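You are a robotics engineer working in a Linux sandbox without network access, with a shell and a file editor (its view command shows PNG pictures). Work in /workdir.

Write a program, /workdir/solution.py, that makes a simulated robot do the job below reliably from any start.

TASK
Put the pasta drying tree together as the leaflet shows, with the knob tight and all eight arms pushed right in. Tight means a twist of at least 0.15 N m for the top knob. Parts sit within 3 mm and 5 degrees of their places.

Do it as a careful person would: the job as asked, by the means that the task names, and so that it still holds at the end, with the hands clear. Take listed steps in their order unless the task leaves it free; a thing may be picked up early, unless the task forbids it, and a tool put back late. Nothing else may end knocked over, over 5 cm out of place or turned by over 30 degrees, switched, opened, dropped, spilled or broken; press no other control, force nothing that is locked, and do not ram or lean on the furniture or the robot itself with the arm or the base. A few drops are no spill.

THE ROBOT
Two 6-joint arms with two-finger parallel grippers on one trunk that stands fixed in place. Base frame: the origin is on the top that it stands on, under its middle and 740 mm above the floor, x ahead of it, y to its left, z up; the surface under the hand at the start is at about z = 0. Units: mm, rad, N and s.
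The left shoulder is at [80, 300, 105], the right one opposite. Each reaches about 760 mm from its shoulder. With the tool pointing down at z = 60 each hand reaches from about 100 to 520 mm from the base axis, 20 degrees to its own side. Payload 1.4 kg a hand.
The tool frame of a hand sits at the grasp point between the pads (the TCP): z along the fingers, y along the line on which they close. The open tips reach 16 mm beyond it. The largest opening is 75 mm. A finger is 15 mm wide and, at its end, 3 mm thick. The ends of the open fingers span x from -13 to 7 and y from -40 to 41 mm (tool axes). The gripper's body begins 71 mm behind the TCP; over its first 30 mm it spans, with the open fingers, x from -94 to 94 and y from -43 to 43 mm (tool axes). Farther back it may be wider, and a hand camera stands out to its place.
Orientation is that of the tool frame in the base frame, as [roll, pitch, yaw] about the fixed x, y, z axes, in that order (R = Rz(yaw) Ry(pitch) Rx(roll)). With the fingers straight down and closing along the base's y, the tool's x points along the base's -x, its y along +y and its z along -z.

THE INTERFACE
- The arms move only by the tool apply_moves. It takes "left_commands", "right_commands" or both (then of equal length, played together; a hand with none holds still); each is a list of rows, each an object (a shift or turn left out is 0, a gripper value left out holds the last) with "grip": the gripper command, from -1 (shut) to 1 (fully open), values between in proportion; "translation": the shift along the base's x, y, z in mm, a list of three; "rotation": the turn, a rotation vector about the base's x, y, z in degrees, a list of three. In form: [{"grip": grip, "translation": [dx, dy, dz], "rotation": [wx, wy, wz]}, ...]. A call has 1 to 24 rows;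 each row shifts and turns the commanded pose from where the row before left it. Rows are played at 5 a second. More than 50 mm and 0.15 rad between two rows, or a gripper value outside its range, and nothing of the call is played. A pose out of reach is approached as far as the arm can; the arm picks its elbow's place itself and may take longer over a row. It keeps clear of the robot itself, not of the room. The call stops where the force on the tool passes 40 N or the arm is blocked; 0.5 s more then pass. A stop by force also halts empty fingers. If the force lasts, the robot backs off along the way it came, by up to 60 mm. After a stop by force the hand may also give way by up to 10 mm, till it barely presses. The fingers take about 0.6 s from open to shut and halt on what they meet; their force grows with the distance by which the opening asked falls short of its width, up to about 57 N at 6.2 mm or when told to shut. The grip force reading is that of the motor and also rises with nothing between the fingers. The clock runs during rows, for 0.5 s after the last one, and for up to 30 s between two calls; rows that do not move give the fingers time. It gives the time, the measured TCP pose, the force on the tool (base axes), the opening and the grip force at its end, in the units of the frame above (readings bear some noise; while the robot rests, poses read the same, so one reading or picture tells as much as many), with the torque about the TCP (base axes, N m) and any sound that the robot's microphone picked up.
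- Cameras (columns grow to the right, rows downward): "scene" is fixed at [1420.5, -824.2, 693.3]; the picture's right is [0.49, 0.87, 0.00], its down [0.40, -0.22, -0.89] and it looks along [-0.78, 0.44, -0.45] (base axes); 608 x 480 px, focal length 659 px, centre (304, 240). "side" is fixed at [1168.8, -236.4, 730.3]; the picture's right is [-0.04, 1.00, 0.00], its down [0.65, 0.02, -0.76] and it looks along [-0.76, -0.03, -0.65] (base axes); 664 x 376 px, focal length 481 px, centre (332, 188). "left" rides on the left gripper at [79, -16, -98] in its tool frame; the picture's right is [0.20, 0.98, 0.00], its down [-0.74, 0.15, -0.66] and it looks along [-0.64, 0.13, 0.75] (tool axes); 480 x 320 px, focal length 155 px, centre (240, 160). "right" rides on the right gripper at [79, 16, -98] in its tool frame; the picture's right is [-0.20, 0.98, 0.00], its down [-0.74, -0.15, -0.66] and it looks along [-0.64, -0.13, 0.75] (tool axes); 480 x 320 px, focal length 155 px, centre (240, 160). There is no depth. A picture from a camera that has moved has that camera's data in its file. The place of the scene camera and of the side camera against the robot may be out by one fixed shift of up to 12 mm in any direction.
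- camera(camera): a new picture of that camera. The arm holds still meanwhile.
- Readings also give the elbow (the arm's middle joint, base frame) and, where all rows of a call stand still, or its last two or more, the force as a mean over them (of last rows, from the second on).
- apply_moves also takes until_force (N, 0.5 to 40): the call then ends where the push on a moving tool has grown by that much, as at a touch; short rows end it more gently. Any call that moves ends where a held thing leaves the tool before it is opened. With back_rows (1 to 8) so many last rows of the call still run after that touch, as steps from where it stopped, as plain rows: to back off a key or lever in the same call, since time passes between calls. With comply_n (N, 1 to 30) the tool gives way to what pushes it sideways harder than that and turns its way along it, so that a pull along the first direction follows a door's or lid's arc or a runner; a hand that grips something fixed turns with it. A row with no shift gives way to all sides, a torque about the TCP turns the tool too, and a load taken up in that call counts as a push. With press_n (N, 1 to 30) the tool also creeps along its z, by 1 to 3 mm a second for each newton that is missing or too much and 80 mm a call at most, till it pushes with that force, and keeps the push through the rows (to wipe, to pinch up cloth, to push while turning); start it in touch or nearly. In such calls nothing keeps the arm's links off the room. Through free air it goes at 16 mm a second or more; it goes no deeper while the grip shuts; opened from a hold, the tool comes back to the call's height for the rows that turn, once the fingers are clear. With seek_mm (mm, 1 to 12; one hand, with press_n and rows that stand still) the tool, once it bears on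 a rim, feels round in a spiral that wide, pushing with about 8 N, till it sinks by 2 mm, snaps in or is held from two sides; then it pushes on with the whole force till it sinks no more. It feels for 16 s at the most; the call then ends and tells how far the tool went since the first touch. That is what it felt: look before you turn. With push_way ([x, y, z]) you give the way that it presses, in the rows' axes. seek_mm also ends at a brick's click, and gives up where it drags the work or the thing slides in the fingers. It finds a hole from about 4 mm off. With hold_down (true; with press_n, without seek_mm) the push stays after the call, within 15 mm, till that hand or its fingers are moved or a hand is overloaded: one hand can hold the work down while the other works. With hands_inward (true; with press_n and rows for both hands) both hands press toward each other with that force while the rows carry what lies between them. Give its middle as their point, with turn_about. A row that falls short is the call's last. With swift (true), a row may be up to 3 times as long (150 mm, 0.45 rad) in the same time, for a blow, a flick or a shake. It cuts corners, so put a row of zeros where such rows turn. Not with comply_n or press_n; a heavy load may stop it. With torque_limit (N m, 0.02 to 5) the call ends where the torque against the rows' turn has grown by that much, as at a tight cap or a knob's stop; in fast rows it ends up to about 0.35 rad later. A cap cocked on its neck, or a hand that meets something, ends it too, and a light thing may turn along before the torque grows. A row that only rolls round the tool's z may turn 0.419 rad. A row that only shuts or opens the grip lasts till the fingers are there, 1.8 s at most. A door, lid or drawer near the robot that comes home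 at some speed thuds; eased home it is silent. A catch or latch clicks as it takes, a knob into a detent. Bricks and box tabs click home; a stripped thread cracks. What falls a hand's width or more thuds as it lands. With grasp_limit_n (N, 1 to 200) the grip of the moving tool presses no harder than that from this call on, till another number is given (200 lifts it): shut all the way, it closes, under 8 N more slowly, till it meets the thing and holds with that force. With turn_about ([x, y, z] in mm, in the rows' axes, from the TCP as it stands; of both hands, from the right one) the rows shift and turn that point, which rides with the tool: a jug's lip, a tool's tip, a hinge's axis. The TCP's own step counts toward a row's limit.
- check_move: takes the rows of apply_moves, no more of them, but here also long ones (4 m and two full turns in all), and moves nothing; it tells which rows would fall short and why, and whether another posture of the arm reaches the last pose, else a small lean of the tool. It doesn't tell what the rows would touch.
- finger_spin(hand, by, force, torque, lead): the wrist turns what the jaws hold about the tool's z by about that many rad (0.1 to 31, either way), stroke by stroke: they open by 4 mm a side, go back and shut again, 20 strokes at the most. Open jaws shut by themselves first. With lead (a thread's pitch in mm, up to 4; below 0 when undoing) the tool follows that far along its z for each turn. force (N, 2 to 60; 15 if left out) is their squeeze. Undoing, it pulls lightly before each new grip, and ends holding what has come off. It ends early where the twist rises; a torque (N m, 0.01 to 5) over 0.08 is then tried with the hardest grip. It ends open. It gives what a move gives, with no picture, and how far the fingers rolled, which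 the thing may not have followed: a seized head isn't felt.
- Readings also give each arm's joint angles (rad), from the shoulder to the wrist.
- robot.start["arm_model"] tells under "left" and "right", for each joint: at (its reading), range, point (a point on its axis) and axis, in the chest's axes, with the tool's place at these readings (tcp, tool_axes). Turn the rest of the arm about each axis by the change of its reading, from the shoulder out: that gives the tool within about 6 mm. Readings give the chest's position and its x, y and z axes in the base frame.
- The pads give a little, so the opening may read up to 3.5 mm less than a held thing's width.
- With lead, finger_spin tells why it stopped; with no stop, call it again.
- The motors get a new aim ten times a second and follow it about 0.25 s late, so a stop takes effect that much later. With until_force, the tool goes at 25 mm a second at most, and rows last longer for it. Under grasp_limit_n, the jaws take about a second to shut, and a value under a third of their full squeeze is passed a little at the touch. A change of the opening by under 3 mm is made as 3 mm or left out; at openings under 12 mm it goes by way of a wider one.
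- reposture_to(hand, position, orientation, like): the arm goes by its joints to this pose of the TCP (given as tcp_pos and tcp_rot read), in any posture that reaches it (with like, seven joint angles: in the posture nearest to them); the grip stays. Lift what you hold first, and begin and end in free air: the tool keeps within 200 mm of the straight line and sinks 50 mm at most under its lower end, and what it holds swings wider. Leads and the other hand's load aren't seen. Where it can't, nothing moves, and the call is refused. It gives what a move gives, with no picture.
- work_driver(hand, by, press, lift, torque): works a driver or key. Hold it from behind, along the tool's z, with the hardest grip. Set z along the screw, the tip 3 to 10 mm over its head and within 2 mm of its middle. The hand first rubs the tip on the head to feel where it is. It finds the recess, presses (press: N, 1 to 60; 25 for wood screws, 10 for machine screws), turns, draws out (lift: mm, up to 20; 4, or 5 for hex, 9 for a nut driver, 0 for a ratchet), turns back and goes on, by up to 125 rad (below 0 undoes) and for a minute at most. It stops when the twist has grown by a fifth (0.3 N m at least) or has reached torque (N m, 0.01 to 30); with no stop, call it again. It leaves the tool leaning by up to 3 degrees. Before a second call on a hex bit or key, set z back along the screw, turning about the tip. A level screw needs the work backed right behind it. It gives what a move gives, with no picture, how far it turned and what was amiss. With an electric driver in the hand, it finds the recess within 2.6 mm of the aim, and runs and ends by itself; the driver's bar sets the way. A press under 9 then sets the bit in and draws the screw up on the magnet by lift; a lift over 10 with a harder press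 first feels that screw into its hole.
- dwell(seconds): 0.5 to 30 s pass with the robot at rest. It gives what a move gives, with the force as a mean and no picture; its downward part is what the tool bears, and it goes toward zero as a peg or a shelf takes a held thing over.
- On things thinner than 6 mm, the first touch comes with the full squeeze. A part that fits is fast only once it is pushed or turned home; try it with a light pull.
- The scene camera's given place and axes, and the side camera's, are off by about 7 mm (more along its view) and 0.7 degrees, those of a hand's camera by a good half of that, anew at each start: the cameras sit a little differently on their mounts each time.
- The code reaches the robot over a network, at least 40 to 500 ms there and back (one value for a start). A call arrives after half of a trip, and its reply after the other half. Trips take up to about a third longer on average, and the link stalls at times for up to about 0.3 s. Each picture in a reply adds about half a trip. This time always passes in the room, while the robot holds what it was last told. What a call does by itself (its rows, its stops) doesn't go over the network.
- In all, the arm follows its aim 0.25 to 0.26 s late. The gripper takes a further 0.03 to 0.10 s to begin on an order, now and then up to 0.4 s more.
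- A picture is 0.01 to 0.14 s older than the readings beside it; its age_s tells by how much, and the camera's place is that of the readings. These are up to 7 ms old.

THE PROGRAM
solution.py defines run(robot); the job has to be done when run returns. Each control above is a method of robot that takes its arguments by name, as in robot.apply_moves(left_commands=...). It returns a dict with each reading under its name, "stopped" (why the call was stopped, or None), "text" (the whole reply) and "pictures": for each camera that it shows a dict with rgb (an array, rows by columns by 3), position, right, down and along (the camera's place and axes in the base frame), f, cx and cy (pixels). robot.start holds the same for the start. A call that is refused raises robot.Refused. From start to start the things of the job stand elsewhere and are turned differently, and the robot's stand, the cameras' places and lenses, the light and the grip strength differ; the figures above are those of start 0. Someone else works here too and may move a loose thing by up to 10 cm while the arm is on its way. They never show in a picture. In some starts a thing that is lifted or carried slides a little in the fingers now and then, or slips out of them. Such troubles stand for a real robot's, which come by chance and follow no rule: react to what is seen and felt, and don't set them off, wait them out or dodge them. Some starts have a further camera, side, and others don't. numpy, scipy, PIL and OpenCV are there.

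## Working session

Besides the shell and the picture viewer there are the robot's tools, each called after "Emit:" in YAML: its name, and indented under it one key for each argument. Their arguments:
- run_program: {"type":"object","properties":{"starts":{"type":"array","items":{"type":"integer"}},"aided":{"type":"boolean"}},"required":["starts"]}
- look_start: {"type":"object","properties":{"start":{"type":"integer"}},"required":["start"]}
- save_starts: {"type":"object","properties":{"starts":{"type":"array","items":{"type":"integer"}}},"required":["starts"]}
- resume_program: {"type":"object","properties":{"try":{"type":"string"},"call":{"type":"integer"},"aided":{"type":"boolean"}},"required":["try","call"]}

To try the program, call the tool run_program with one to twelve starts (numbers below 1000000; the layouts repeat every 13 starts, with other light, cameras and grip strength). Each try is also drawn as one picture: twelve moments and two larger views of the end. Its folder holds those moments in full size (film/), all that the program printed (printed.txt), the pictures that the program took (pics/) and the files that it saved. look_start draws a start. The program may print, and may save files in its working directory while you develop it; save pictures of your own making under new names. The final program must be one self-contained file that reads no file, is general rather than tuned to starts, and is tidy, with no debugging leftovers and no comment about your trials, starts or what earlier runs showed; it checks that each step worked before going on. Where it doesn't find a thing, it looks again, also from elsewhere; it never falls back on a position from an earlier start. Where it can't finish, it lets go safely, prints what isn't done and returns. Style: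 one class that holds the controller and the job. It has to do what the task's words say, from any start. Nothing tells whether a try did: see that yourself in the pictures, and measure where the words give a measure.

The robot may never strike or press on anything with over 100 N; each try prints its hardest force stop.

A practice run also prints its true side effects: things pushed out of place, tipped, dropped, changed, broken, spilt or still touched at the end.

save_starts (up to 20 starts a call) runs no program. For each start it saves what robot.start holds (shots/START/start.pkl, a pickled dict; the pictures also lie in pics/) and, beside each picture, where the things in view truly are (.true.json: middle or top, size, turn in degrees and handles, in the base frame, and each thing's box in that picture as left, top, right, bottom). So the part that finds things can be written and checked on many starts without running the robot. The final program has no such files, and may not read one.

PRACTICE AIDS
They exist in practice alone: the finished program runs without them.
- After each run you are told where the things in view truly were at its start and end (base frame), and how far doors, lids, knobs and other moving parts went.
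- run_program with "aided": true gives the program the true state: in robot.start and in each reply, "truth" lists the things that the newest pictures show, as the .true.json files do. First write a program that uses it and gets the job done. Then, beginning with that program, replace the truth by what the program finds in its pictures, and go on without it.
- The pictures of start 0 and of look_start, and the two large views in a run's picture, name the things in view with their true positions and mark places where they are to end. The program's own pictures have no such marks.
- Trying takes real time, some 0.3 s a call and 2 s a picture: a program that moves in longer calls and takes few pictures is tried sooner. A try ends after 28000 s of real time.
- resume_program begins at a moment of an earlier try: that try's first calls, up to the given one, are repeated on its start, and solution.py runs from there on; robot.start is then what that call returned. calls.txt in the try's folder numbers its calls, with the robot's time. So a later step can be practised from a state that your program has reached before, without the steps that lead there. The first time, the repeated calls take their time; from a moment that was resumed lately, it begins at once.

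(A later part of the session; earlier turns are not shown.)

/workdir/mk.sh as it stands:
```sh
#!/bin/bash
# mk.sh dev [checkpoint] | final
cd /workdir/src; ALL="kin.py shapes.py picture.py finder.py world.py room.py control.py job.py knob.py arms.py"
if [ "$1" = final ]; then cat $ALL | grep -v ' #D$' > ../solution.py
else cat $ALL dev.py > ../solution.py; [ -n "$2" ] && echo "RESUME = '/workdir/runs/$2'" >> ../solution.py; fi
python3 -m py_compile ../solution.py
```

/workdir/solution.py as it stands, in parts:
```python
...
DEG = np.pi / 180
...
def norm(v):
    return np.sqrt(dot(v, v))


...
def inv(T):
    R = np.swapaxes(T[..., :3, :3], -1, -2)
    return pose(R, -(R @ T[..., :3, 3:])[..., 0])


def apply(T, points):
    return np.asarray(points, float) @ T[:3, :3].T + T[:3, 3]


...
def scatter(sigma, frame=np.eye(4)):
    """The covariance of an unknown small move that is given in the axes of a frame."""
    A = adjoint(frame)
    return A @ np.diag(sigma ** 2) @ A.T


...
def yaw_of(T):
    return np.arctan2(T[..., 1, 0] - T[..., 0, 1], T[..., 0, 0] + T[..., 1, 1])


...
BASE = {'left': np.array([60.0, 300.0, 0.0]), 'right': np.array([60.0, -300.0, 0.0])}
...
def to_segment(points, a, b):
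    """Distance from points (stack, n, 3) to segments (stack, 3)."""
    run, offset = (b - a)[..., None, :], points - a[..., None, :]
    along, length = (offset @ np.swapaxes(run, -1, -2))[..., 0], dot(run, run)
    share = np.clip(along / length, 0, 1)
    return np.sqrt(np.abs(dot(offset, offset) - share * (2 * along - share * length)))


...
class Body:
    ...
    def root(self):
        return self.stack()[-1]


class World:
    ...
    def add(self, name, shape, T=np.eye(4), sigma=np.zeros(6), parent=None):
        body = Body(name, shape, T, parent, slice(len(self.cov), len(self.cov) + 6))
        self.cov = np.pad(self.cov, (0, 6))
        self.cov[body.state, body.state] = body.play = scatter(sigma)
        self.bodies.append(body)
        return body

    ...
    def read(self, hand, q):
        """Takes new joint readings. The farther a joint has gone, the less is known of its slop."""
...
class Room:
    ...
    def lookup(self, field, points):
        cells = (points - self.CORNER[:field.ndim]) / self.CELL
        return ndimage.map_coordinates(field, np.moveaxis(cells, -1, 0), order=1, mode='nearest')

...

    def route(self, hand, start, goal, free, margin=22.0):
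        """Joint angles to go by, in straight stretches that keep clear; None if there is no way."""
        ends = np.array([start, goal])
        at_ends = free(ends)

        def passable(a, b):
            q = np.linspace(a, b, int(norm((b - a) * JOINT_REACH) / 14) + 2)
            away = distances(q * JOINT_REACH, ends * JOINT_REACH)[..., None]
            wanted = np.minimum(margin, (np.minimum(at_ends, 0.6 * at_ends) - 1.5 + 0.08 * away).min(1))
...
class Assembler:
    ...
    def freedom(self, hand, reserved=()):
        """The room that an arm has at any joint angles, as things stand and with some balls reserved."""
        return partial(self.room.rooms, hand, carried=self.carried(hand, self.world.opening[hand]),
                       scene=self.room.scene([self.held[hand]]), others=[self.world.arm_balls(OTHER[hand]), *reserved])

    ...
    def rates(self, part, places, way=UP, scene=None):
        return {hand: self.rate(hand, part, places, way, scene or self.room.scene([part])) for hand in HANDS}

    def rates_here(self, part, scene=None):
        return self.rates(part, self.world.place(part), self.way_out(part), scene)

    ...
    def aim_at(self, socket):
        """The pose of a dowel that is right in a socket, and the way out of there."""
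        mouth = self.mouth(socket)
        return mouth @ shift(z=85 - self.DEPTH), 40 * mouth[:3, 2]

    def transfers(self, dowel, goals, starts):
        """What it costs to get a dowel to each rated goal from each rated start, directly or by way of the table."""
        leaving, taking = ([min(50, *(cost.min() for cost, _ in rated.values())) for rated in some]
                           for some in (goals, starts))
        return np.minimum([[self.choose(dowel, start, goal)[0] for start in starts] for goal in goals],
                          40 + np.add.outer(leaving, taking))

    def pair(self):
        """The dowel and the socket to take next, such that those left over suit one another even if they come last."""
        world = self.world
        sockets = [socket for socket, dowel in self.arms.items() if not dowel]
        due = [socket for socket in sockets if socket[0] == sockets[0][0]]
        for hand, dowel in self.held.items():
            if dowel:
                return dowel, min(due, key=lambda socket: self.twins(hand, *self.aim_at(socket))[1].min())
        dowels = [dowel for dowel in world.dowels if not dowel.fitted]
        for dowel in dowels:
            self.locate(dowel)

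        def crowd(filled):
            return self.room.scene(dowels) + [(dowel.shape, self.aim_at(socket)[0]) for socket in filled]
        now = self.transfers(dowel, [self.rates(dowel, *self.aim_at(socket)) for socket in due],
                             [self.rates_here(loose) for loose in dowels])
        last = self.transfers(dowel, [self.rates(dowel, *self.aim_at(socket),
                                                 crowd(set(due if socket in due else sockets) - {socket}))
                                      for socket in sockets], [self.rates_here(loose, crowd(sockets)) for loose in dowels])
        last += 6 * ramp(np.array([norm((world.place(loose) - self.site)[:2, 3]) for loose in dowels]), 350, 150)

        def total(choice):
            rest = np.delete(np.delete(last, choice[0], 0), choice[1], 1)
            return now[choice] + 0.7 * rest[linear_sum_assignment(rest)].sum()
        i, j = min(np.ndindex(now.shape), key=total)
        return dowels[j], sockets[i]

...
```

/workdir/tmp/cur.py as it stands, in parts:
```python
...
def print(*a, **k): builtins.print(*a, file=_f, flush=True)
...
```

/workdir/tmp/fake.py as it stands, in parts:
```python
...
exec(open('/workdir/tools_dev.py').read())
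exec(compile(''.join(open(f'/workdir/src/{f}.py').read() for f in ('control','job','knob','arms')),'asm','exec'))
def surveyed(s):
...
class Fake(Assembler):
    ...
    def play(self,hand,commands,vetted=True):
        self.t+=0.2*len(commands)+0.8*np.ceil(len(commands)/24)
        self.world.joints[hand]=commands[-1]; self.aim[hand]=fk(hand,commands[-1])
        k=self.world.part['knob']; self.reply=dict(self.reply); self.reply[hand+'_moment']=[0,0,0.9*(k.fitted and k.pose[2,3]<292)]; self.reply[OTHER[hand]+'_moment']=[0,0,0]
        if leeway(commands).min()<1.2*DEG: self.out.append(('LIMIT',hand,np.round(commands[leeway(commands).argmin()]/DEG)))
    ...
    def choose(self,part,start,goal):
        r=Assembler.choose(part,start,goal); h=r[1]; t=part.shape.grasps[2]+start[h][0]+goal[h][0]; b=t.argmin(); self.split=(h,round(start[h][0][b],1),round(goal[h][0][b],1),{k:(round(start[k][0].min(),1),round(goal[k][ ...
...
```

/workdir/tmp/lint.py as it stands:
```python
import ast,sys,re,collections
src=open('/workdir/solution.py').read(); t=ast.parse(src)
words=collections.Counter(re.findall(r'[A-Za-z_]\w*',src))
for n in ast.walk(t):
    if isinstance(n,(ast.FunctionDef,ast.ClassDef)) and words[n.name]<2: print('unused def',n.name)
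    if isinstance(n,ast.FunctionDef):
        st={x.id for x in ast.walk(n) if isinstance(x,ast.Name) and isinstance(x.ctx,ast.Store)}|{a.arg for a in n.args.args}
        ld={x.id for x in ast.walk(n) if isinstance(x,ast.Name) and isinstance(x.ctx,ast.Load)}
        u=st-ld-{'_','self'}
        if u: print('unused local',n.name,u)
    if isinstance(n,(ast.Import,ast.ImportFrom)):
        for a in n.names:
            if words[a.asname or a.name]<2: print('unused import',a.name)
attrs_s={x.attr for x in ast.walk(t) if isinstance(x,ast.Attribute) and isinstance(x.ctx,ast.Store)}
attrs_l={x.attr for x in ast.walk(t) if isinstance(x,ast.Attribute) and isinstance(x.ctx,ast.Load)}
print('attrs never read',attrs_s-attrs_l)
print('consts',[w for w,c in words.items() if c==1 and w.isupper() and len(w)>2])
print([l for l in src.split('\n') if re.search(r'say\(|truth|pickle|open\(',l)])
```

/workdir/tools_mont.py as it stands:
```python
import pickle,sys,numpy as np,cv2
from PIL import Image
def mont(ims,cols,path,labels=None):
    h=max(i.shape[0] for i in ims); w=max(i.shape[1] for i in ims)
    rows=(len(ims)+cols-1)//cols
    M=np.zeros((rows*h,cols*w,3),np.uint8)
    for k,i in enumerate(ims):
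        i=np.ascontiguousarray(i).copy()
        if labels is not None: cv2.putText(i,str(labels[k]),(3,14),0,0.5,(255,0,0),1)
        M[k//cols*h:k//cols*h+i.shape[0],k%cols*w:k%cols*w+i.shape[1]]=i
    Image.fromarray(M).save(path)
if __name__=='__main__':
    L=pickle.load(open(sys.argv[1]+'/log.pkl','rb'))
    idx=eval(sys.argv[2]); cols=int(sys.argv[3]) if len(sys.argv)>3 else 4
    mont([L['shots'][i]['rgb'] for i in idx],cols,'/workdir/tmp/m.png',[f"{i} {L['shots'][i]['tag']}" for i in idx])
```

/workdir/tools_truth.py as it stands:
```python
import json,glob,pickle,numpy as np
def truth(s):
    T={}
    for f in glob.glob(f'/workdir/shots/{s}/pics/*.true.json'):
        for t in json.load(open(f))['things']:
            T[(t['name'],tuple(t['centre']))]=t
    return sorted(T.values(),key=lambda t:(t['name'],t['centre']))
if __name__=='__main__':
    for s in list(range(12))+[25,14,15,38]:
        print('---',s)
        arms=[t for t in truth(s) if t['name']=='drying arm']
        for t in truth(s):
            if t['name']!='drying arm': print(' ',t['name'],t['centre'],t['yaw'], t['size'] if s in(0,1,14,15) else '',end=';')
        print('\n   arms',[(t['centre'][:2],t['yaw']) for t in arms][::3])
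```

```bash
cd /workdir && awk 'length>120 {print FNR": "$0}' solution.py; grep -n "yaw_of" -A3 src/*.py | head; grep -n "\.route(" src/*.py; grep -rn "yaw_of" tools_dev.py tmp/fake.py | head -3; sed -n 1,30p solution.py
```

```text
950:         self.cov[body.state, body.state] += scatter(sigma, np.eye(4) if frame is None else inv(self.place(body)) @ frame)
1111:             return picture.f * np.sqrt(np.trace(H @ self.cov @ H.T)) / norm(apply(back @ self.place(part), part.shape.middle))
1148:         kinds = {'dowel': self.dowels[0].shape, **{body.name: self.together(self.family(body)) for body in roots + sought[::-1]}}
1255:         overhang = ndimage.binary_dilation(solid | ndimage.binary_opening(glossy, np.ones((5, 5))), np.ones((11, 11))) & ~own
1401:     PARKED = {hand: np.array([(azimuth, *bend, 72, 0, 0) for bend in ((-12, 65), (-30, 65), (15, 60)) for azimuth in ways])
1652:         candidates = candidates[self.freedom(hand, reserved)(candidates).min(1) > 18][:40] if len(candidates) else candidates
1684:         hints = [hint for hints in world.hints.values() for hint in hints if room.lookup(room.table, hint[None, :2]) > 0]
1943:                 reach = to_segment(sites[:, :3, 3], min(BASE.values(), key=lambda base: norm(base - T[:3, 3])), T[:3, 3])
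2209:                                       for socket in sockets], [self.rates_here(loose, crowd(sockets)) for loose in dowels])
2375:             print(f"Not done: {', '.join(name for name, _ in todo)}." + (f' At the last try {failure}.' * bool(failure)))
src/kin.py:120:def yaw_of(T):
src/kin.py-121-    return np.arctan2(T[..., 1, 0] - T[..., 0, 1], T[..., 0, 0] + T[..., 1, 1])
src/kin.py-122-
src/kin.py-123-
src/control.py:227:            path = self.room.route(hand, self.posture(hand), goal, self.freedom(hand))
"""Puts a pasta drying tree together with two arms.

A Kalman filter holds the places of all parts together with the errors of the arms and cameras, and
is corrected by matching the parts' edges in every picture. Grasps, viewpoints and paths are chosen
by trying many of them against a model of the room. Lengths are in mm, angles in rad, forces in N.
"""
import re
from collections import Counter, namedtuple
from contextlib import suppress
from functools import lru_cache, partial

import cv2
import numpy as np
from scipy import ndimage
from scipy.optimize import linear_sum_assignment
from scipy.sparse.csgraph import dijkstra
from scipy.spatial import ConvexHull
from scipy.spatial.transform import Rotation

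EX, EY, EZ = np.eye(3)
DEG = np.pi / 180
HANDS = ('left', 'right')
OTHER = {'left': 'right', 'right': 'left'}


# ---------------------------------------------------------------- poses (4 x 4, alone or in stacks)

def dot(a, b):
    return np.einsum('...i,...i', a, b)
```

```bash
cd /workdir && python3 - <<'E'
import re
def sub(f,a,b):
    p=f'/workdir/src/{f}.py'; s=open(p).read(); assert a in s,(f,a); open(p,'w').write(s.replace(a,b))
sub('kin','''def yaw_of(T):
    return np.arctan2(T[..., 1, 0] - T[..., 0, 1], T[..., 0, 0] + T[..., 1, 1])


''','')
sub('room','def route(self, hand, start,','def route(self, start,')
sub('control','self.room.route(hand, ','self.room.route(')
sub('world','''        self.cov[body.state, body.state] += scatter(sigma, np.eye(4) if frame is None else inv(self.place(body)) @ frame)
''','''        about = np.eye(4) if frame is None else inv(self.place(body)) @ frame
        self.cov[body.state, body.state] += scatter(sigma, about)
''')
sub('world','''            return picture.f * np.sqrt(np.trace(H @ self.cov @ H.T)) / norm(apply(back @ self.place(part), part.shape.middle))
''','''            distance = norm(apply(back @ self.place(part), part.shape.middle))
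            return picture.f * np.sqrt(np.trace(H @ self.cov @ H.T)) / distance
''')
sub('world','''self.dowels[0].shape, **{body.name: self.together''','''self.dowels[0].shape,
                 **{body.name: self.together''')
sub('room','''        overhang = ndimage.binary_dilation(solid | ndimage.binary_opening(glossy, np.ones((5, 5))), np.ones((11, 11))) & ~own
''','''        bodies = solid | ndimage.binary_opening(glossy, np.ones((5, 5)))
        overhang = ndimage.binary_dilation(bodies, np.ones((11, 11))) & ~own
''')
sub('control','''    PARKED = {hand: np.array([(azimuth, *bend, 72, 0, 0) for bend in ((-12, 65), (-30, 65), (15, 60)) for azimuth in ways])
              * DEG for hand, ways in''','''    PARKED = {hand: DEG * np.array([(way, *bend, 72, 0, 0) for bend in ((-12, 65), (-30, 65), (15, 60)) for way in ways])
              for hand, ways in''')
sub('control','''    PARKED = {hand: DEG * np.array([(way, *bend, 72, 0, 0) for bend in ((-12, 65), (-30, 65), (15, 60)) for way in ways])
''','''    PARKED = {hand: DEG * np.array([(azimuth, *bend, 72, 0, 0) for bend in ((-12, 65), (-30, 65), (15, 60))
                                    for azimuth in ways])
''')
sub('control','''        candidates = candidates[self.freedom(hand, reserved)(candidates).min(1) > 18][:40] if len(candidates) else candidates
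''','''        if not len(candidates):
            return False
        candidates = candidates[self.freedom(hand, reserved)(candidates).min(1) > 18][:40]
''')
sub('control','''        hints = [hint for hints in world.hints.values() for hint in hints if room.lookup(room.table, hint[None, :2]) > 0]
        for place in [last] * bool(root.play.any()) + [p for some in (hints, places)
                                                 for p in sorted(some, key=lambda p: norm(p - last))]:
''','''        hints = [hint for some in world.hints.values() for hint in some if room.lookup(room.table, hint[None, :2]) > 0]
        places = [place for some in (hints, places) for place in sorted(some, key=lambda place: norm(place - last))]
        for place in [last] * bool(root.play.any()) + places:
''')
sub('job','''                reach = to_segment(sites[:, :3, 3], min(BASE.values(), key=lambda base: norm(base - T[:3, 3])), T[:3, 3])
''','''                nearer = min(BASE.values(), key=lambda base: norm(base - T[:3, 3]))
                reach = to_segment(sites[:, :3, 3], nearer, T[:3, 3])
''')
sub('arms','''        now = self.transfers(dowel, [self.rates(dowel, *self.aim_at(socket)) for socket in due],
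                             [self.rates_here(loose) for loose in dowels])
        last = self.transfers(dowel, [self.rates(dowel, *self.aim_at(socket),
                                                 crowd(set(due if socket in due else sockets) - {socket}))
                                      for socket in sockets], [self.rates_here(loose, crowd(sockets)) for loose in dowels])
''','''
        def rates_last(socket):
            others = set(due if socket in due else sockets) - {socket}
            return self.rates(dowels[0], *self.aim_at(socket), crowd(others))
        now = self.transfers([self.rates(dowels[-1], *self.aim_at(socket)) for socket in due],
                             [self.rates_here(loose) for loose in dowels])
        last = self.transfers([rates_last(socket) for socket in sockets],
                              [self.rates_here(loose, crowd(sockets)) for loose in dowels])
''')
sub('arms','def transfers(self, dowel, goals, starts):','def transfers(self, goals, starts):')
sub('arms','''        return np.minimum([[self.choose(dowel, start, goal)[0] for start in starts] for goal in goals],
                          40 + np.add.outer(leaving, taking))''','''        direct = [[self.choose(self.world.dowels[0], start, goal)[0] for start in starts] for goal in goals]
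        return np.minimum(direct, 40 + np.add.outer(leaving, taking))''')
sub('arms','''            print(f"Not done: {', '.join(name for name, _ in todo)}." + (f' At the last try {failure}.' * bool(failure)))
''','''            print(f"Not done: {', '.join(name for name, _ in todo)}.", f'At the last try {failure}.' if failure else '')
''')
E
./mk.sh final; awk 'length>120 {print FNR": "$0}' solution.py; python3 tmp/lint.py; grep -n "self.heights" src/*.py | head; (timeout 570 ./py tmp/fake.py 4 > tmp/o1.txt 2>&1 & timeout 570 ./py tmp/fk2.py 24 "24:push in arm 1" > tmp/o2.txt 2>&1; wait); cat tmp/o1.txt tmp/o2.txt | cut -c1-900
```

```text
attrs never read {'heights'}
consts ['CV_32F', 'INTER_LINEAR', 'BORDER_REPLICATE', 'MORPH_OPEN']
[]
src/room.py:29:        self.heights = heights
== 4 cpu 120 robot 1624 site 290 -115 0[] | lower foot:r 4.0 | upper foot:r 4.2 | unwatched upper foot | post:r 4.3 | pale hub:l 15.6/13.9 | pale hub:r 4.5 | collar:r 6.1 | dark hub:r 5.9 | knob:r 3.4 | first turn 11 | TIGHTEN left 23 -10.9 | TIGHTEN right 20 -13.5 | arc 20 | Pp1<4 13 | dowel:l 5.8 | Pp3<5 11 | dowel:l 7.3 | Pp2<0 8 | dowel:r 6.1 | Pp0<2 8 | dowel:r 7.7 | Pd1<6 8 | dowel:l 5.7 | Pd3<7 8 | dowel:l 5.9 | unwatched dowel | Pd2<1 6 | dowel:r 5.6 | Pd0<3 6 | dowel:r 6.0 | cr | cr
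== 038_start24 [-100.4   51.6] cpu 73 robot 128 bowl 55 knob:l inf/inf | cl | cl | cl | cl | knob:l inf/inf | cl | cl | cl | cl | knob:l 13.8 | first turn 4 | FAILURE the knob can't be turned as it is held | knob:r 2.5 | first turn 11
== 038_start24 [301.1 -89.5] cpu 18 robot 74 bowl 176 Pp3<7 26 | dowel:l 5.3
```

```bash
cd /workdir && sed -i 's/^        self.heights = heights$/        self.heights = heights #D/' src/room.py && ./mk.sh dev && rm -rf bak/src_039 && cp -r src bak/src_039
```

```text
(no output)
```

Emit:
run_program:
  starts: [27,28,29,30,31,32,33,34,35,36,37,51]

```text
start 27: the program ran to its end; ended at 2343 s after 1195 calls; force stops 0; side effects: none; picture: runs/039_start27/film.png
truly, at the start (base frame, mm): lower cross foot middle [453.0, -194.0, 15.0], turned -29.0 degrees; upper cross foot middle [218.0, 49.0, 15.0], turned -135.0 degrees; pasta tree post middle [546.0, -340.0, 14.0], turned 134.0 degrees; pale hub middle [341.0, -339.0, 13.0], turned -82.0 degrees; drying arm middle [675.0, -442.0, 18.0], turned 168.0 degrees; drying arm middle [644.0, -435.0, 18.0], turned 168.0 degrees; drying arm middle [613.0, -429.0, 18.0], turned 168.0 degrees; drying arm middle [581.0, -422.0, 18.0], turned 168.0 degrees; dark hub middle [563.0, -647.0, 13.0], turned -68.0 degrees; drying arm middle [144.0, 76.0, 18.0], turned 137.0 degrees; drying arm middle [121.0, 98.0, 18.0], turned 137.0 degrees; drying arm middle [98.0, 120.0, 18.0], turned 137.0 degrees; drying arm middle [74.0, 142.0, 18.0], turned 137.0 degrees; spacer collar middle [271.0, -99.0, 15.0], turned -134.0 degrees; top knob middle [1.0, 196.0, 18.0], turned 59.0 degrees; dowel rest middle [629.0, -432.0, 8.0], turned -102.0 degrees
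truly, at the end (base frame, mm): lower cross foot middle [404.0, -84.0, 15.0], turned -32.0 degrees; upper cross foot middle [404.0, -84.0, 15.0], turned -122.0 degrees; pasta tree post middle [404.0, -84.0, 152.0], turned -122.0 degrees; pale hub middle [404.0, -84.0, 223.0], turned 58.0 degrees; drying arm middle [384.0, 11.0, 276.0], turned 169.0 degrees; drying arm middle [427.0, -178.0, 276.0], turned 10.0 degrees; drying arm middle [486.0, -137.0, 219.0], turned -126.0 degrees; drying arm middle [321.0, -34.0, 219.0], turned -119.0 degrees; dark hub middle [404.0, -84.0, 279.0], turned 13.0 degrees; drying arm middle [456.0, -2.0, 219.0], turned 152.0 degrees; drying arm middle [309.0, -106.0, 275.0], turned -78.0 degrees; drying arm middle [499.0, -65.0, 275.0], turned -65.0 degrees; drying arm middle [352.0, -166.0, 219.0], turned 132.0 degrees; spacer collar middle [404.0, -83.0, 251.0], turned 171.0 degrees; top knob middle [404.0, -84.0, 309.0], turned -50.0 degrees; leaflet middle [373.0, -714.0, 133.0], turned 144.0 degrees

start 28: the program ran to its end; ended at 2436 s after 1026 calls; force stops 0; side effects: none; picture: runs/039_start28/film.png
truly, at the start (base frame, mm): lower cross foot middle [414.0, -303.0, 15.0], turned -148.0 degrees; upper cross foot middle [302.0, -120.0, 15.0], turned -38.0 degrees; pasta tree post middle [482.0, -373.0, 14.0], turned 130.0 degrees; pale hub middle [473.0, -527.0, 13.0], turned -131.0 degrees; drying arm middle [693.0, -433.0, 18.0], turned 148.0 degrees; drying arm middle [666.0, -416.0, 18.0], turned 148.0 degrees; drying arm middle [638.0, -399.0, 18.0], turned 148.0 degrees; drying arm middle [611.0, -382.0, 18.0], turned 148.0 degrees; dark hub middle [554.0, -598.0, 13.0], turned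 165.0 degrees; drying arm middle [212.0, 57.0, 18.0], turned 149.0 degrees; drying arm middle [185.0, 74.0, 18.0], turned 149.0 degrees; drying arm middle [157.0, 90.0, 18.0], turned 149.0 degrees; drying arm middle [130.0, 107.0, 18.0], turned 149.0 degrees; spacer collar middle [144.0, -168.0, 15.0], turned 134.0 degrees; top knob middle [23.0, 139.0, 18.0], turned -42.0 degrees; dowel rest middle [653.0, -408.0, 8.0], turned -122.0 degrees
truly, at the end (base frame, mm): lower cross foot middle [311.0, -105.0, 15.0], turned -106.0 degrees; upper cross foot middle [312.0, -105.0, 15.0], turned -16.0 degrees; pasta tree post middle [311.0, -105.0, 152.0], turned -105.0 degrees; pale hub middle [311.0, -106.0, 223.0], turned -15.0 degrees; drying arm middle [261.0, -22.0, 276.0], turned -166.0 degrees; drying arm middle [404.0, -132.0, 219.0], turned -108.0 degrees; drying arm middle [358.0, -190.0, 275.0], turned -155.0 degrees; drying arm middle [336.0, -12.0, 219.0], turned 166.0 degrees; dark hub middle [311.0, -105.0, 279.0], turned -151.0 degrees; drying arm middle [216.0, -83.0, 219.0], turned -107.0 degrees; drying arm middle [284.0, -199.0, 219.0], turned 150.0 degrees; drying arm middle [225.0, -150.0, 275.0], turned -67.0 degrees; drying arm middle [395.0, -57.0, 275.0], turned 134.0 degrees; spacer collar middle [311.0, -106.0, 251.0], turned 156.0 degrees; top knob middle [311.0, -105.0, 309.0], turned -127.0 degrees; leaflet middle [371.0, -711.0, 133.0], turned 145.0 degrees

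start 29: the program ran to its end; ended at 2202 s after 1067 calls; force stops 0; side effects: none; picture: runs/039_start29/film.png
truly, at the start (base frame, mm): lower cross foot middle [392.0, -301.0, 15.0], turned 78.0 degrees; upper cross foot middle [130.0, -145.0, 15.0], turned 129.0 degrees; pasta tree post middle [532.0, -355.0, 14.0], turned 131.0 degrees; pale hub middle [550.0, -455.0, 13.0], turned 141.0 degrees; drying arm middle [703.0, -411.0, 18.0], turned 140.0 degrees; drying arm middle [679.0, -390.0, 18.0], turned 140.0 degrees; drying arm middle [655.0, -369.0, 18.0], turned 140.0 degrees; drying arm middle [630.0, -349.0, 18.0], turned 140.0 degrees; dark hub middle [502.0, -559.0, 13.0], turned 147.0 degrees; drying arm middle [228.0, 17.0, 18.0], turned 126.0 degrees; drying arm middle [209.0, 43.0, 18.0], turned 126.0 degrees; drying arm middle [191.0, 69.0, 18.0], turned 126.0 degrees; drying arm middle [172.0, 94.0, 18.0], turned 126.0 degrees; spacer collar middle [424.0, -38.0, 15.0], turned 12.0 degrees; top knob middle [69.0, 130.0, 18.0], turned 41.0 degrees; dowel rest middle [667.0, -380.0, 8.0], turned -130.0 degrees
truly, at the end (base frame, mm): lower cross foot middle [431.0, -190.0, 15.0], turned 43.0 degrees; upper cross foot middle [431.0, -189.0, 15.0], turned -47.0 degrees; pasta tree post middle [431.0, -189.0, 152.0], turned -137.0 degrees; pale hub middle [431.0, -189.0, 223.0], turned -138.0 degrees; drying arm middle [505.0, -127.0, 219.0], turned 131.0 degrees; drying arm middle [428.0, -286.0, 275.0], turned 177.0 degrees; drying arm middle [364.0, -119.0, 219.0], turned 48.0 degrees; drying arm middle [494.0, -263.0, 219.0], turned -126.0 degrees; dark hub middle [431.0, -189.0, 279.0], turned 177.0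 degrees; drying arm middle [360.0, -256.0, 219.0], turned -62.0 degrees; drying arm middle [528.0, -194.0, 276.0], turned 87.0 degrees; drying arm middle [433.0, -92.0, 275.0], turned 166.0 degrees; drying arm middle [334.0, -185.0, 276.0], turned -96.0 degrees; spacer collar middle [431.0, -190.0, 251.0], turned 45.0 degrees; top knob middle [431.0, -189.0, 309.0], turned -65.0 degrees; leaflet middle [318.0, -703.0, 133.0], turned 135.0 degrees

start 30: the program ran to its end; ended at 2266 s after 965 calls; force stops 0; side effects: none; picture: runs/039_start30/film.png
truly, at the start (base frame, mm): lower cross foot middle [258.0, -188.0, 15.0], turned 29.0 degrees; upper cross foot middle [237.0, -33.0, 15.0], turned -169.0 degrees; pasta tree post middle [213.0, -524.0, 14.0], turned 80.0 degrees; pale hub middle [210.0, -359.0, 13.0], turned -81.0 degrees; drying arm middle [286.0, -733.0, 18.0], turned 102.0 degrees; drying arm middle [280.0, -701.0, 18.0], turned 102.0 degrees; drying arm middle [273.0, -670.0, 18.0], turned 102.0 degrees; drying arm middle [266.0, -639.0, 18.0], turned 102.0 degrees; dark hub middle [138.0, -751.0, 13.0], turned -150.0 degrees; drying arm middle [276.0, 57.0, 18.0], turned 95.0 degrees; drying arm middle [273.0, 89.0, 18.0], turned 95.0 degrees; drying arm middle [270.0, 121.0, 18.0], turned 95.0 degrees; drying arm middle [267.0, 153.0, 18.0], turned 95.0 degrees; spacer collar middle [104.0, 97.0, 15.0], turned 165.0 degrees; top knob middle [311.0, 218.0, 18.0], turned 149.0 degrees; dowel rest middle [272.0, 104.0, 8.0], turned -175.0 degrees
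truly, at the end (base frame, mm): lower cross foot middle [287.0, -119.0, 15.0], turned -2.0 degrees; upper cross foot middle [287.0, -119.0, 15.0], turned -92.0 degrees; pasta tree post middle [287.0, -119.0, 152.0], turned -2.0 degrees; pale hub middle [286.0, -119.0, 223.0], turned -2.0 degrees; drying arm middle [352.0, -190.0, 276.0], turned 37.0 degrees; drying arm middle [282.0, -216.0, 219.0], turned 174.0 degrees; drying arm middle [219.0, -48.0, 275.0], turned -132.0 degrees; drying arm middle [289.0, -22.0, 219.0], turned -178.0 degrees; dark hub middle [286.0, -118.0, 279.0], turned -47.0 degrees; drying arm middle [383.0, -125.0, 219.0], turned 100.0 degrees; drying arm middle [359.0, -53.0, 275.0], turned 136.0 degrees; drying arm middle [189.0, -115.0, 219.0], turned -94.0 degrees; drying arm middle [213.0, -183.0, 275.0], turned -53.0 degrees; spacer collar middle [287.0, -119.0, 251.0], turned 61.0 degrees; top knob middle [287.0, -119.0, 309.0], turned 168.0 degrees

start 31: the program ran to its end; ended at 2157 s after 965 calls; force stops 0; side effects: none; picture: runs/039_start31/film.png
truly, at the start (base frame, mm): lower cross foot middle [159.0, -134.0, 15.0], turned 69.0 degrees; upper cross foot middle [387.0, -218.0, 15.0], turned 129.0 degrees; pasta tree post middle [480.0, -370.0, 14.0], turned 138.0 degrees; pale hub middle [291.0, -331.0, 13.0], turned 162.0 degrees; drying arm middle [711.0, -409.0, 18.0], turned 155.0 degrees; drying arm middle [682.0, -396.0, 18.0], turned 155.0 degrees; drying arm middle [653.0, -382.0, 18.0], turned 155.0 degrees; drying arm middle [624.0, -369.0, 18.0], turned 155.0 degrees; dark hub middle [527.0, -455.0, 13.0], turned 129.0 degrees; drying arm middle [187.0, 98.0, 18.0], turned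 160.0 degrees; drying arm middle [156.0, 109.0, 18.0], turned 160.0 degrees; drying arm middle [126.0, 120.0, 18.0], turned 160.0 degrees; drying arm middle [96.0, 131.0, 18.0], turned 160.0 degrees; spacer collar middle [259.0, -200.0, 15.0], turned -31.0 degrees; top knob middle [-44.0, 142.0, 18.0], turned 1.0 degrees; leaflet middle [283.0, -582.0, 133.0], turned 136.0 degrees
truly, at the end (base frame, mm): lower cross foot middle [336.0, -58.0, 15.0], turned -16.0 degrees; upper cross foot middle [336.0, -58.0, 15.0], turned -106.0 degrees; pasta tree post middle [336.0, -58.0, 152.0], turned -106.0 degrees; pale hub middle [336.0, -58.0, 223.0], turned 163.0 degrees; drying arm middle [288.0, 27.0, 276.0], turned -177.0 degrees; drying arm middle [383.0, -143.0, 276.0], turned -151.0 degrees; drying arm middle [429.0, -87.0, 219.0], turned 59.0 degrees; drying arm middle [243.0, -28.0, 219.0], turned 74.0 degrees; dark hub middle [336.0, -58.0, 279.0], turned -151.0 degrees; drying arm middle [365.0, 35.0, 219.0], turned 164.0 degrees; drying arm middle [306.0, -151.0, 219.0], turned 148.0 degrees; drying arm middle [420.0, -9.0, 275.0], turned -46.0 degrees; drying arm middle [251.0, -105.0, 275.0], turned 115.0 degrees; spacer collar middle [336.0, -57.0, 251.0], turned 39.0 degrees; top knob middle [336.0, -58.0, 309.0], turned -105.0 degrees; leaflet middle [283.0, -582.0, 133.0], turned 136.0 degrees

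start 32: the program ran to its end; ended at 2303 s after 993 calls; force stops 0; side effects: none; picture: runs/039_start32/film.png
truly, at the start (base frame, mm): lower cross foot middle [330.0, -207.0, 15.0], turned 65.0 degrees; upper cross foot middle [175.0, -54.0, 15.0], turned 46.0 degrees; pasta tree post middle [540.0, -335.0, 14.0], turned 132.0 degrees; pale hub middle [426.0, -310.0, 13.0], turned 37.0 degrees; drying arm middle [698.0, -412.0, 18.0], turned 122.0 degrees; drying arm middle [681.0, -385.0, 18.0], turned 122.0 degrees; drying arm middle [664.0, -358.0, 18.0], turned 122.0 degrees; drying arm middle [647.0, -331.0, 18.0], turned 122.0 degrees; dark hub middle [476.0, -547.0, 13.0], turned 38.0 degrees; drying arm middle [178.0, 42.0, 18.0], turned 129.0 degrees; drying arm middle [158.0, 66.0, 18.0], turned 129.0 degrees; drying arm middle [138.0, 91.0, 18.0], turned 129.0 degrees; drying arm middle [117.0, 116.0, 18.0], turned 129.0 degrees; spacer collar middle [38.0, 131.0, 15.0], turned 86.0 degrees; top knob middle [-146.0, 61.0, 18.0], turned -102.0 degrees; dowel rest middle [673.0, -372.0, 8.0], turned -148.0 degrees
truly, at the end (base frame, mm): lower cross foot middle [302.0, -103.0, 15.0], turned 73.0 degrees; upper cross foot middle [302.0, -103.0, 15.0], turned -17.0 degrees; pasta tree post middle [302.0, -103.0, 152.0], turned -107.0 degrees; pale hub middle [302.0, -103.0, 223.0], turned 163.0 degrees; drying arm middle [255.0, -18.0, 275.0], turned -150.0 degrees; drying arm middle [387.0, -56.0, 275.0], turned 115.0 degrees; drying arm middle [333.0, -11.0, 219.0], turned 163.0 degrees; drying arm middle [394.0, -135.0, 219.0], turned -96.0 degrees; dark hub middle [301.0, -103.0, 279.0], turned 118.0 degrees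; drying arm middle [271.0, -195.0, 219.0], turned 148.0 degrees; drying arm middle [208.0, -78.0, 219.0], turned -109.0 degrees; drying arm middle [215.0, -148.0, 275.0], turned -78.0 degrees; drying arm middle [346.0, -189.0, 275.0], turned 27.0 degrees; spacer collar middle [300.0, -103.0, 251.0], turned -17.0 degrees; top knob middle [302.0, -103.0, 309.0], turned 0.0 degrees; leaflet middle [250.0, -625.0, 133.0], turned 134.0 degrees

start 33: the program ran to its end; ended at 1580 s after 840 calls; force stops 0; side effects: none; picture: runs/039_start33/film.png
truly, at the start (base frame, mm): lower cross foot middle [275.0, -326.0, 15.0], turned 51.0 degrees; upper cross foot middle [322.0, -97.0, 15.0], turned -121.0 degrees; pasta tree post middle [437.0, -324.0, 14.0], turned 147.0 degrees; pale hub middle [586.0, -190.0, 13.0], turned 31.0 degrees; drying arm middle [642.0, -375.0, 18.0], turned 146.0 degrees; drying arm middle [616.0, -358.0, 18.0], turned 146.0 degrees; drying arm middle [589.0, -340.0, 18.0], turned 146.0 degrees; drying arm middle [562.0, -322.0, 18.0], turned 146.0 degrees; dark hub middle [690.0, -505.0, 13.0], turned -110.0 degrees; drying arm middle [240.0, 6.0, 18.0], turned 123.0 degrees; drying arm middle [222.0, 33.0, 18.0], turned 123.0 degrees; drying arm middle [205.0, 60.0, 18.0], turned 123.0 degrees; drying arm middle [188.0, 87.0, 18.0], turned 123.0 degrees; spacer collar middle [47.0, -74.0, 15.0], turned 118.0 degrees; top knob middle [120.0, 169.0, 18.0], turned -82.0 degrees; dowel rest middle [603.0, -349.0, 8.0], turned -124.0 degrees
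truly, at the end (base frame, mm): lower cross foot middle [405.0, -101.0, 15.0], turned 61.0 degrees; upper cross foot middle [405.0, -101.0, 15.0], turned 150.0 degrees; pasta tree post middle [405.0, -101.0, 152.0], turned -119.0 degrees; pale hub middle [404.0, -101.0, 223.0], turned 61.0 degrees; drying arm middle [639.0, -377.0, 18.0], turned 145.0 degrees; drying arm middle [614.0, -358.0, 18.0], turned 146.0 degrees; drying arm middle [588.0, -339.0, 18.0], turned 146.0 degrees; drying arm middle [562.0, -321.0, 18.0], turned 146.0 degrees; dark hub middle [652.0, -416.0, 25.0], turned -25.0 degrees; drying arm middle [240.0, 6.0, 18.0], turned 123.0 degrees; drying arm middle [222.0, 33.0, 18.0], turned 123.0 degrees; drying arm middle [205.0, 60.0, 18.0], turned 123.0 degrees; drying arm middle [188.0, 87.0, 18.0], turned 123.0 degrees; spacer collar middle [406.0, -100.0, 251.0], turned 18.0 degrees; top knob middle [120.0, 169.0, 18.0], turned -82.0 degrees; leaflet middle [383.0, -708.0, 133.0], turned 136.0 degrees

start 34: the program ran to its end; ended at 2161 s after 1076 calls; force stops 0; side effects: none; picture: runs/039_start34/film.png
truly, at the start (base frame, mm): lower cross foot middle [248.0, -430.0, 15.0], turned -5.0 degrees; upper cross foot middle [268.0, -98.0, 15.0], turned -128.0 degrees; pasta tree post middle [239.0, -550.0, 14.0], turned 90.0 degrees; pale hub middle [195.0, -791.0, 13.0], turned -20.0 degrees; drying arm middle [310.0, -722.0, 18.0], turned 84.0 degrees; drying arm middle [313.0, -691.0, 18.0], turned 84.0 degrees; drying arm middle [316.0, -659.0, 18.0], turned 84.0 degrees; drying arm middle [320.0, -627.0, 18.0], turned 84.0 degrees; dark hub middle [85.0, -714.0, 13.0], turned -92.0 degrees; drying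 arm middle [293.0, 43.0, 18.0], turned 93.0 degrees; drying arm middle [292.0, 75.0, 18.0], turned 93.0 degrees; drying arm middle [290.0, 107.0, 18.0], turned 93.0 degrees; drying arm middle [289.0, 139.0, 18.0], turned 93.0 degrees; spacer collar middle [210.0, -280.0, 15.0], turned -161.0 degrees; top knob middle [91.0, 145.0, 18.0], turned -81.0 degrees; dowel rest middle [291.0, 90.0, 8.0], turned -177.0 degrees
truly, at the end (base frame, mm): lower cross foot middle [326.0, -144.0, 15.0], turned 44.0 degrees; upper cross foot middle [327.0, -144.0, 15.0], turned 134.0 degrees; pasta tree post middle [326.0, -144.0, 152.0], turned -46.0 degrees; pale hub middle [326.0, -144.0, 223.0], turned 134.0 degrees; drying arm middle [329.0, -47.0, 275.0], turned -178.0 degrees; drying arm middle [423.0, -149.0, 276.0], turned 85.0 degrees; drying arm middle [322.0, -241.0, 275.0], turned -7.0 degrees; drying arm middle [259.0, -74.0, 219.0], turned -134.0 degrees; dark hub middle [326.0, -144.0, 279.0], turned -2.0 degrees; drying arm middle [254.0, -210.0, 219.0], turned -52.0 degrees; drying arm middle [394.0, -213.0, 219.0], turned 45.0 degrees; drying arm middle [229.0, -143.0, 275.0], turned -105.0 degrees; drying arm middle [397.0, -78.0, 219.0], turned 137.0 degrees; spacer collar middle [326.0, -145.0, 251.0], turned 113.0 degrees; top knob middle [326.0, -144.0, 309.0], turned 169.0 degrees

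start 35: the program ran to its end; ended at 2281 s after 1082 calls; force stops 0; side effects: none; picture: runs/039_start35/film.png
truly, at the start (base frame, mm): lower cross foot middle [276.0, -209.0, 15.0], turned 128.0 degrees; upper cross foot middle [223.0, -43.0, 15.0], turned -177.0 degrees; pasta tree post middle [249.0, -535.0, 14.0], turned 93.0 degrees; pale hub middle [57.0, -655.0, 13.0], turned 137.0 degrees; drying arm middle [273.0, -705.0, 18.0], turned 106.0 degrees; drying arm middle [264.0, -674.0, 18.0], turned 106.0 degrees; drying arm middle [255.0, -643.0, 18.0], turned 106.0 degrees; drying arm middle [246.0, -613.0, 18.0], turned 106.0 degrees; dark hub middle [206.0, -441.0, 13.0], turned -51.0 degrees; drying arm middle [285.0, 33.0, 18.0], turned 71.0 degrees; drying arm middle [295.0, 64.0, 18.0], turned 71.0 degrees; drying arm middle [306.0, 94.0, 18.0], turned 71.0 degrees; drying arm middle [316.0, 124.0, 18.0], turned 71.0 degrees; spacer collar middle [75.0, 51.0, 15.0], turned 22.0 degrees; top knob middle [124.0, 190.0, 18.0], turned 4.0 degrees; dowel rest middle [300.0, 78.0, 8.0], turned 161.0 degrees
truly, at the end (base frame, mm): lower cross foot middle [293.0, -133.0, 15.0], turned -167.0 degrees; upper cross foot middle [293.0, -133.0, 15.0], turned 103.0 degrees; pasta tree post middle [293.0, -133.0, 152.0], turned -77.0 degrees; pale hub middle [293.0, -133.0, 223.0], turned -78.0 degrees; drying arm middle [374.0, -186.0, 276.0], turned 52.0 degrees; drying arm middle [210.0, -82.0, 275.0], turned 62.0 degrees; drying arm middle [272.0, -38.0, 219.0], turned -163.0 degrees; drying arm middle [312.0, -229.0, 219.0], turned 177.0 degrees; dark hub middle [293.0, -133.0, 279.0], turned -33.0 degrees; drying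 arm middle [388.0, -113.0, 219.0], turned 106.0 degrees; drying arm middle [198.0, -155.0, 219.0], turned -79.0 degrees; drying arm middle [347.0, -52.0, 275.0], turned 148.0 degrees; drying arm middle [242.0, -216.0, 275.0], turned -35.0 degrees; spacer collar middle [293.0, -134.0, 251.0], turned -120.0 degrees; top knob middle [293.0, -133.0, 309.0], turned -77.0 degrees

start 36: the program ran to its end; ended at 2015 s after 985 calls; force stops 0; side effects: none; picture: runs/039_start36/film.png
truly, at the start (base frame, mm): lower cross foot middle [321.0, -165.0, 15.0], turned 42.0 degrees; upper cross foot middle [207.0, -52.0, 15.0], turned -111.0 degrees; pasta tree post middle [498.0, -334.0, 14.0], turned 129.0 degrees; pale hub middle [427.0, -262.0, 13.0], turned 176.0 degrees; drying arm middle [737.0, -423.0, 18.0], turned 149.0 degrees; drying arm middle [709.0, -407.0, 18.0], turned 149.0 degrees; drying arm middle [682.0, -390.0, 18.0], turned 149.0 degrees; drying arm middle [654.0, -374.0, 18.0], turned 149.0 degrees; dark hub middle [588.0, -515.0, 13.0], turned -64.0 degrees; drying arm middle [190.0, 103.0, 18.0], turned 138.0 degrees; drying arm middle [167.0, 125.0, 18.0], turned 138.0 degrees; drying arm middle [143.0, 146.0, 18.0], turned 138.0 degrees; drying arm middle [119.0, 168.0, 18.0], turned 138.0 degrees; spacer collar middle [99.0, -8.0, 15.0], turned -31.0 degrees; top knob middle [-51.0, 122.0, 18.0], turned -76.0 degrees; leaflet middle [358.0, -617.0, 133.0], turned 130.0 degrees
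truly, at the end (base frame, mm): lower cross foot middle [298.0, -106.0, 15.0], turned 71.0 degrees; upper cross foot middle [298.0, -106.0, 15.0], turned 161.0 degrees; pasta tree post middle [297.0, -106.0, 152.0], turned -109.0 degrees; pale hub middle [298.0, -106.0, 223.0], turned 161.0 degrees; drying arm middle [385.0, -63.0, 276.0], turned -58.0 degrees; drying arm middle [254.0, -19.0, 275.0], turned -166.0 degrees; drying arm middle [341.0, -193.0, 275.0], turned -155.0 degrees; drying arm middle [329.0, -13.0, 219.0], turned 162.0 degrees; dark hub middle [298.0, -105.0, 279.0], turned 25.0 degrees; drying arm middle [264.0, -197.0, 219.0], turned 145.0 degrees; drying arm middle [206.0, -74.0, 219.0], turned -113.0 degrees; drying arm middle [211.0, -150.0, 275.0], turned -66.0 degrees; drying arm middle [388.0, -142.0, 219.0], turned 64.0 degrees; spacer collar middle [297.0, -106.0, 251.0], turned -119.0 degrees; top knob middle [297.0, -106.0, 309.0], turned 149.0 degrees; leaflet middle [358.0, -617.0, 133.0], turned 130.0 degrees

start 37: the program ran to its end; ended at 2227 s after 1031 calls; force stops 0; side effects: none; picture: runs/039_start37/film.png
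truly, at the start (base frame, mm): lower cross foot middle [429.0, -132.0, 15.0], turned 138.0 degrees; upper cross foot middle [245.0, -229.0, 15.0], turned 36.0 degrees; pasta tree post middle [520.0, -358.0, 14.0], turned 127.0 degrees; pale hub middle [379.0, -335.0, 13.0], turned -47.0 degrees; drying arm middle [711.0, -489.0, 18.0], turned 117.0 degrees; drying arm middle [697.0, -460.0, 18.0], turned 117.0 degrees; drying arm middle [682.0, -432.0, 18.0], turned 117.0 degrees; drying arm middle [668.0, -403.0, 18.0], turned 117.0 degrees; dark hub middle [602.0, -642.0, 13.0], turned 57.0 degrees; drying arm middle [200.0, 62.0, 18.0], turned 116.0 degrees; drying arm middle [186.0, 91.0, 18.0], turned 116.0 degrees; drying arm middle [172.0, 119.0, 18.0], turned 116.0 degrees; drying arm middle [158.0, 148.0, 18.0], turned 116.0 degrees; spacer collar middle [128.0, -167.0, 15.0], turned 131.0 degrees; top knob middle [-96.0, 53.0, 18.0], turned 80.0 degrees; dowel rest middle [179.0, 104.0, 8.0], turned -154.0 degrees
truly, at the end (base frame, mm): lower cross foot middle [306.0, -85.0, 15.0], turned 163.0 degrees; upper cross foot middle [306.0, -85.0, 15.0], turned 73.0 degrees; pasta tree post middle [305.0, -85.0, 152.0], turned -107.0 degrees; pale hub middle [305.0, -85.0, 223.0], turned 73.0 degrees; drying arm middle [350.0, -171.0, 276.0], turned -148.0 degrees; drying arm middle [392.0, -41.0, 276.0], turned 63.0 degrees; drying arm middle [260.0, 1.0, 275.0], turned -151.0 degrees; drying arm middle [397.0, -118.0, 219.0], turned -96.0 degrees; dark hub middle [305.0, -85.0, 279.0], turned 117.0 degrees; drying arm middle [276.0, -178.0, 219.0], turned -22.0 degrees; drying arm middle [337.0, 7.0, 219.0], turned -19.0 degrees; drying arm middle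 [221.0, -133.0, 275.0], turned -64.0 degrees; drying arm middle [211.0, -59.0, 219.0], turned 61.0 degrees; spacer collar middle [305.0, -86.0, 251.0], turned 154.0 degrees; top knob middle [305.0, -85.0, 309.0], turned 157.0 degrees; leaflet middle [360.0, -663.0, 133.0], turned 137.0 degrees

start 51: the simulator could not run this start; take another
```

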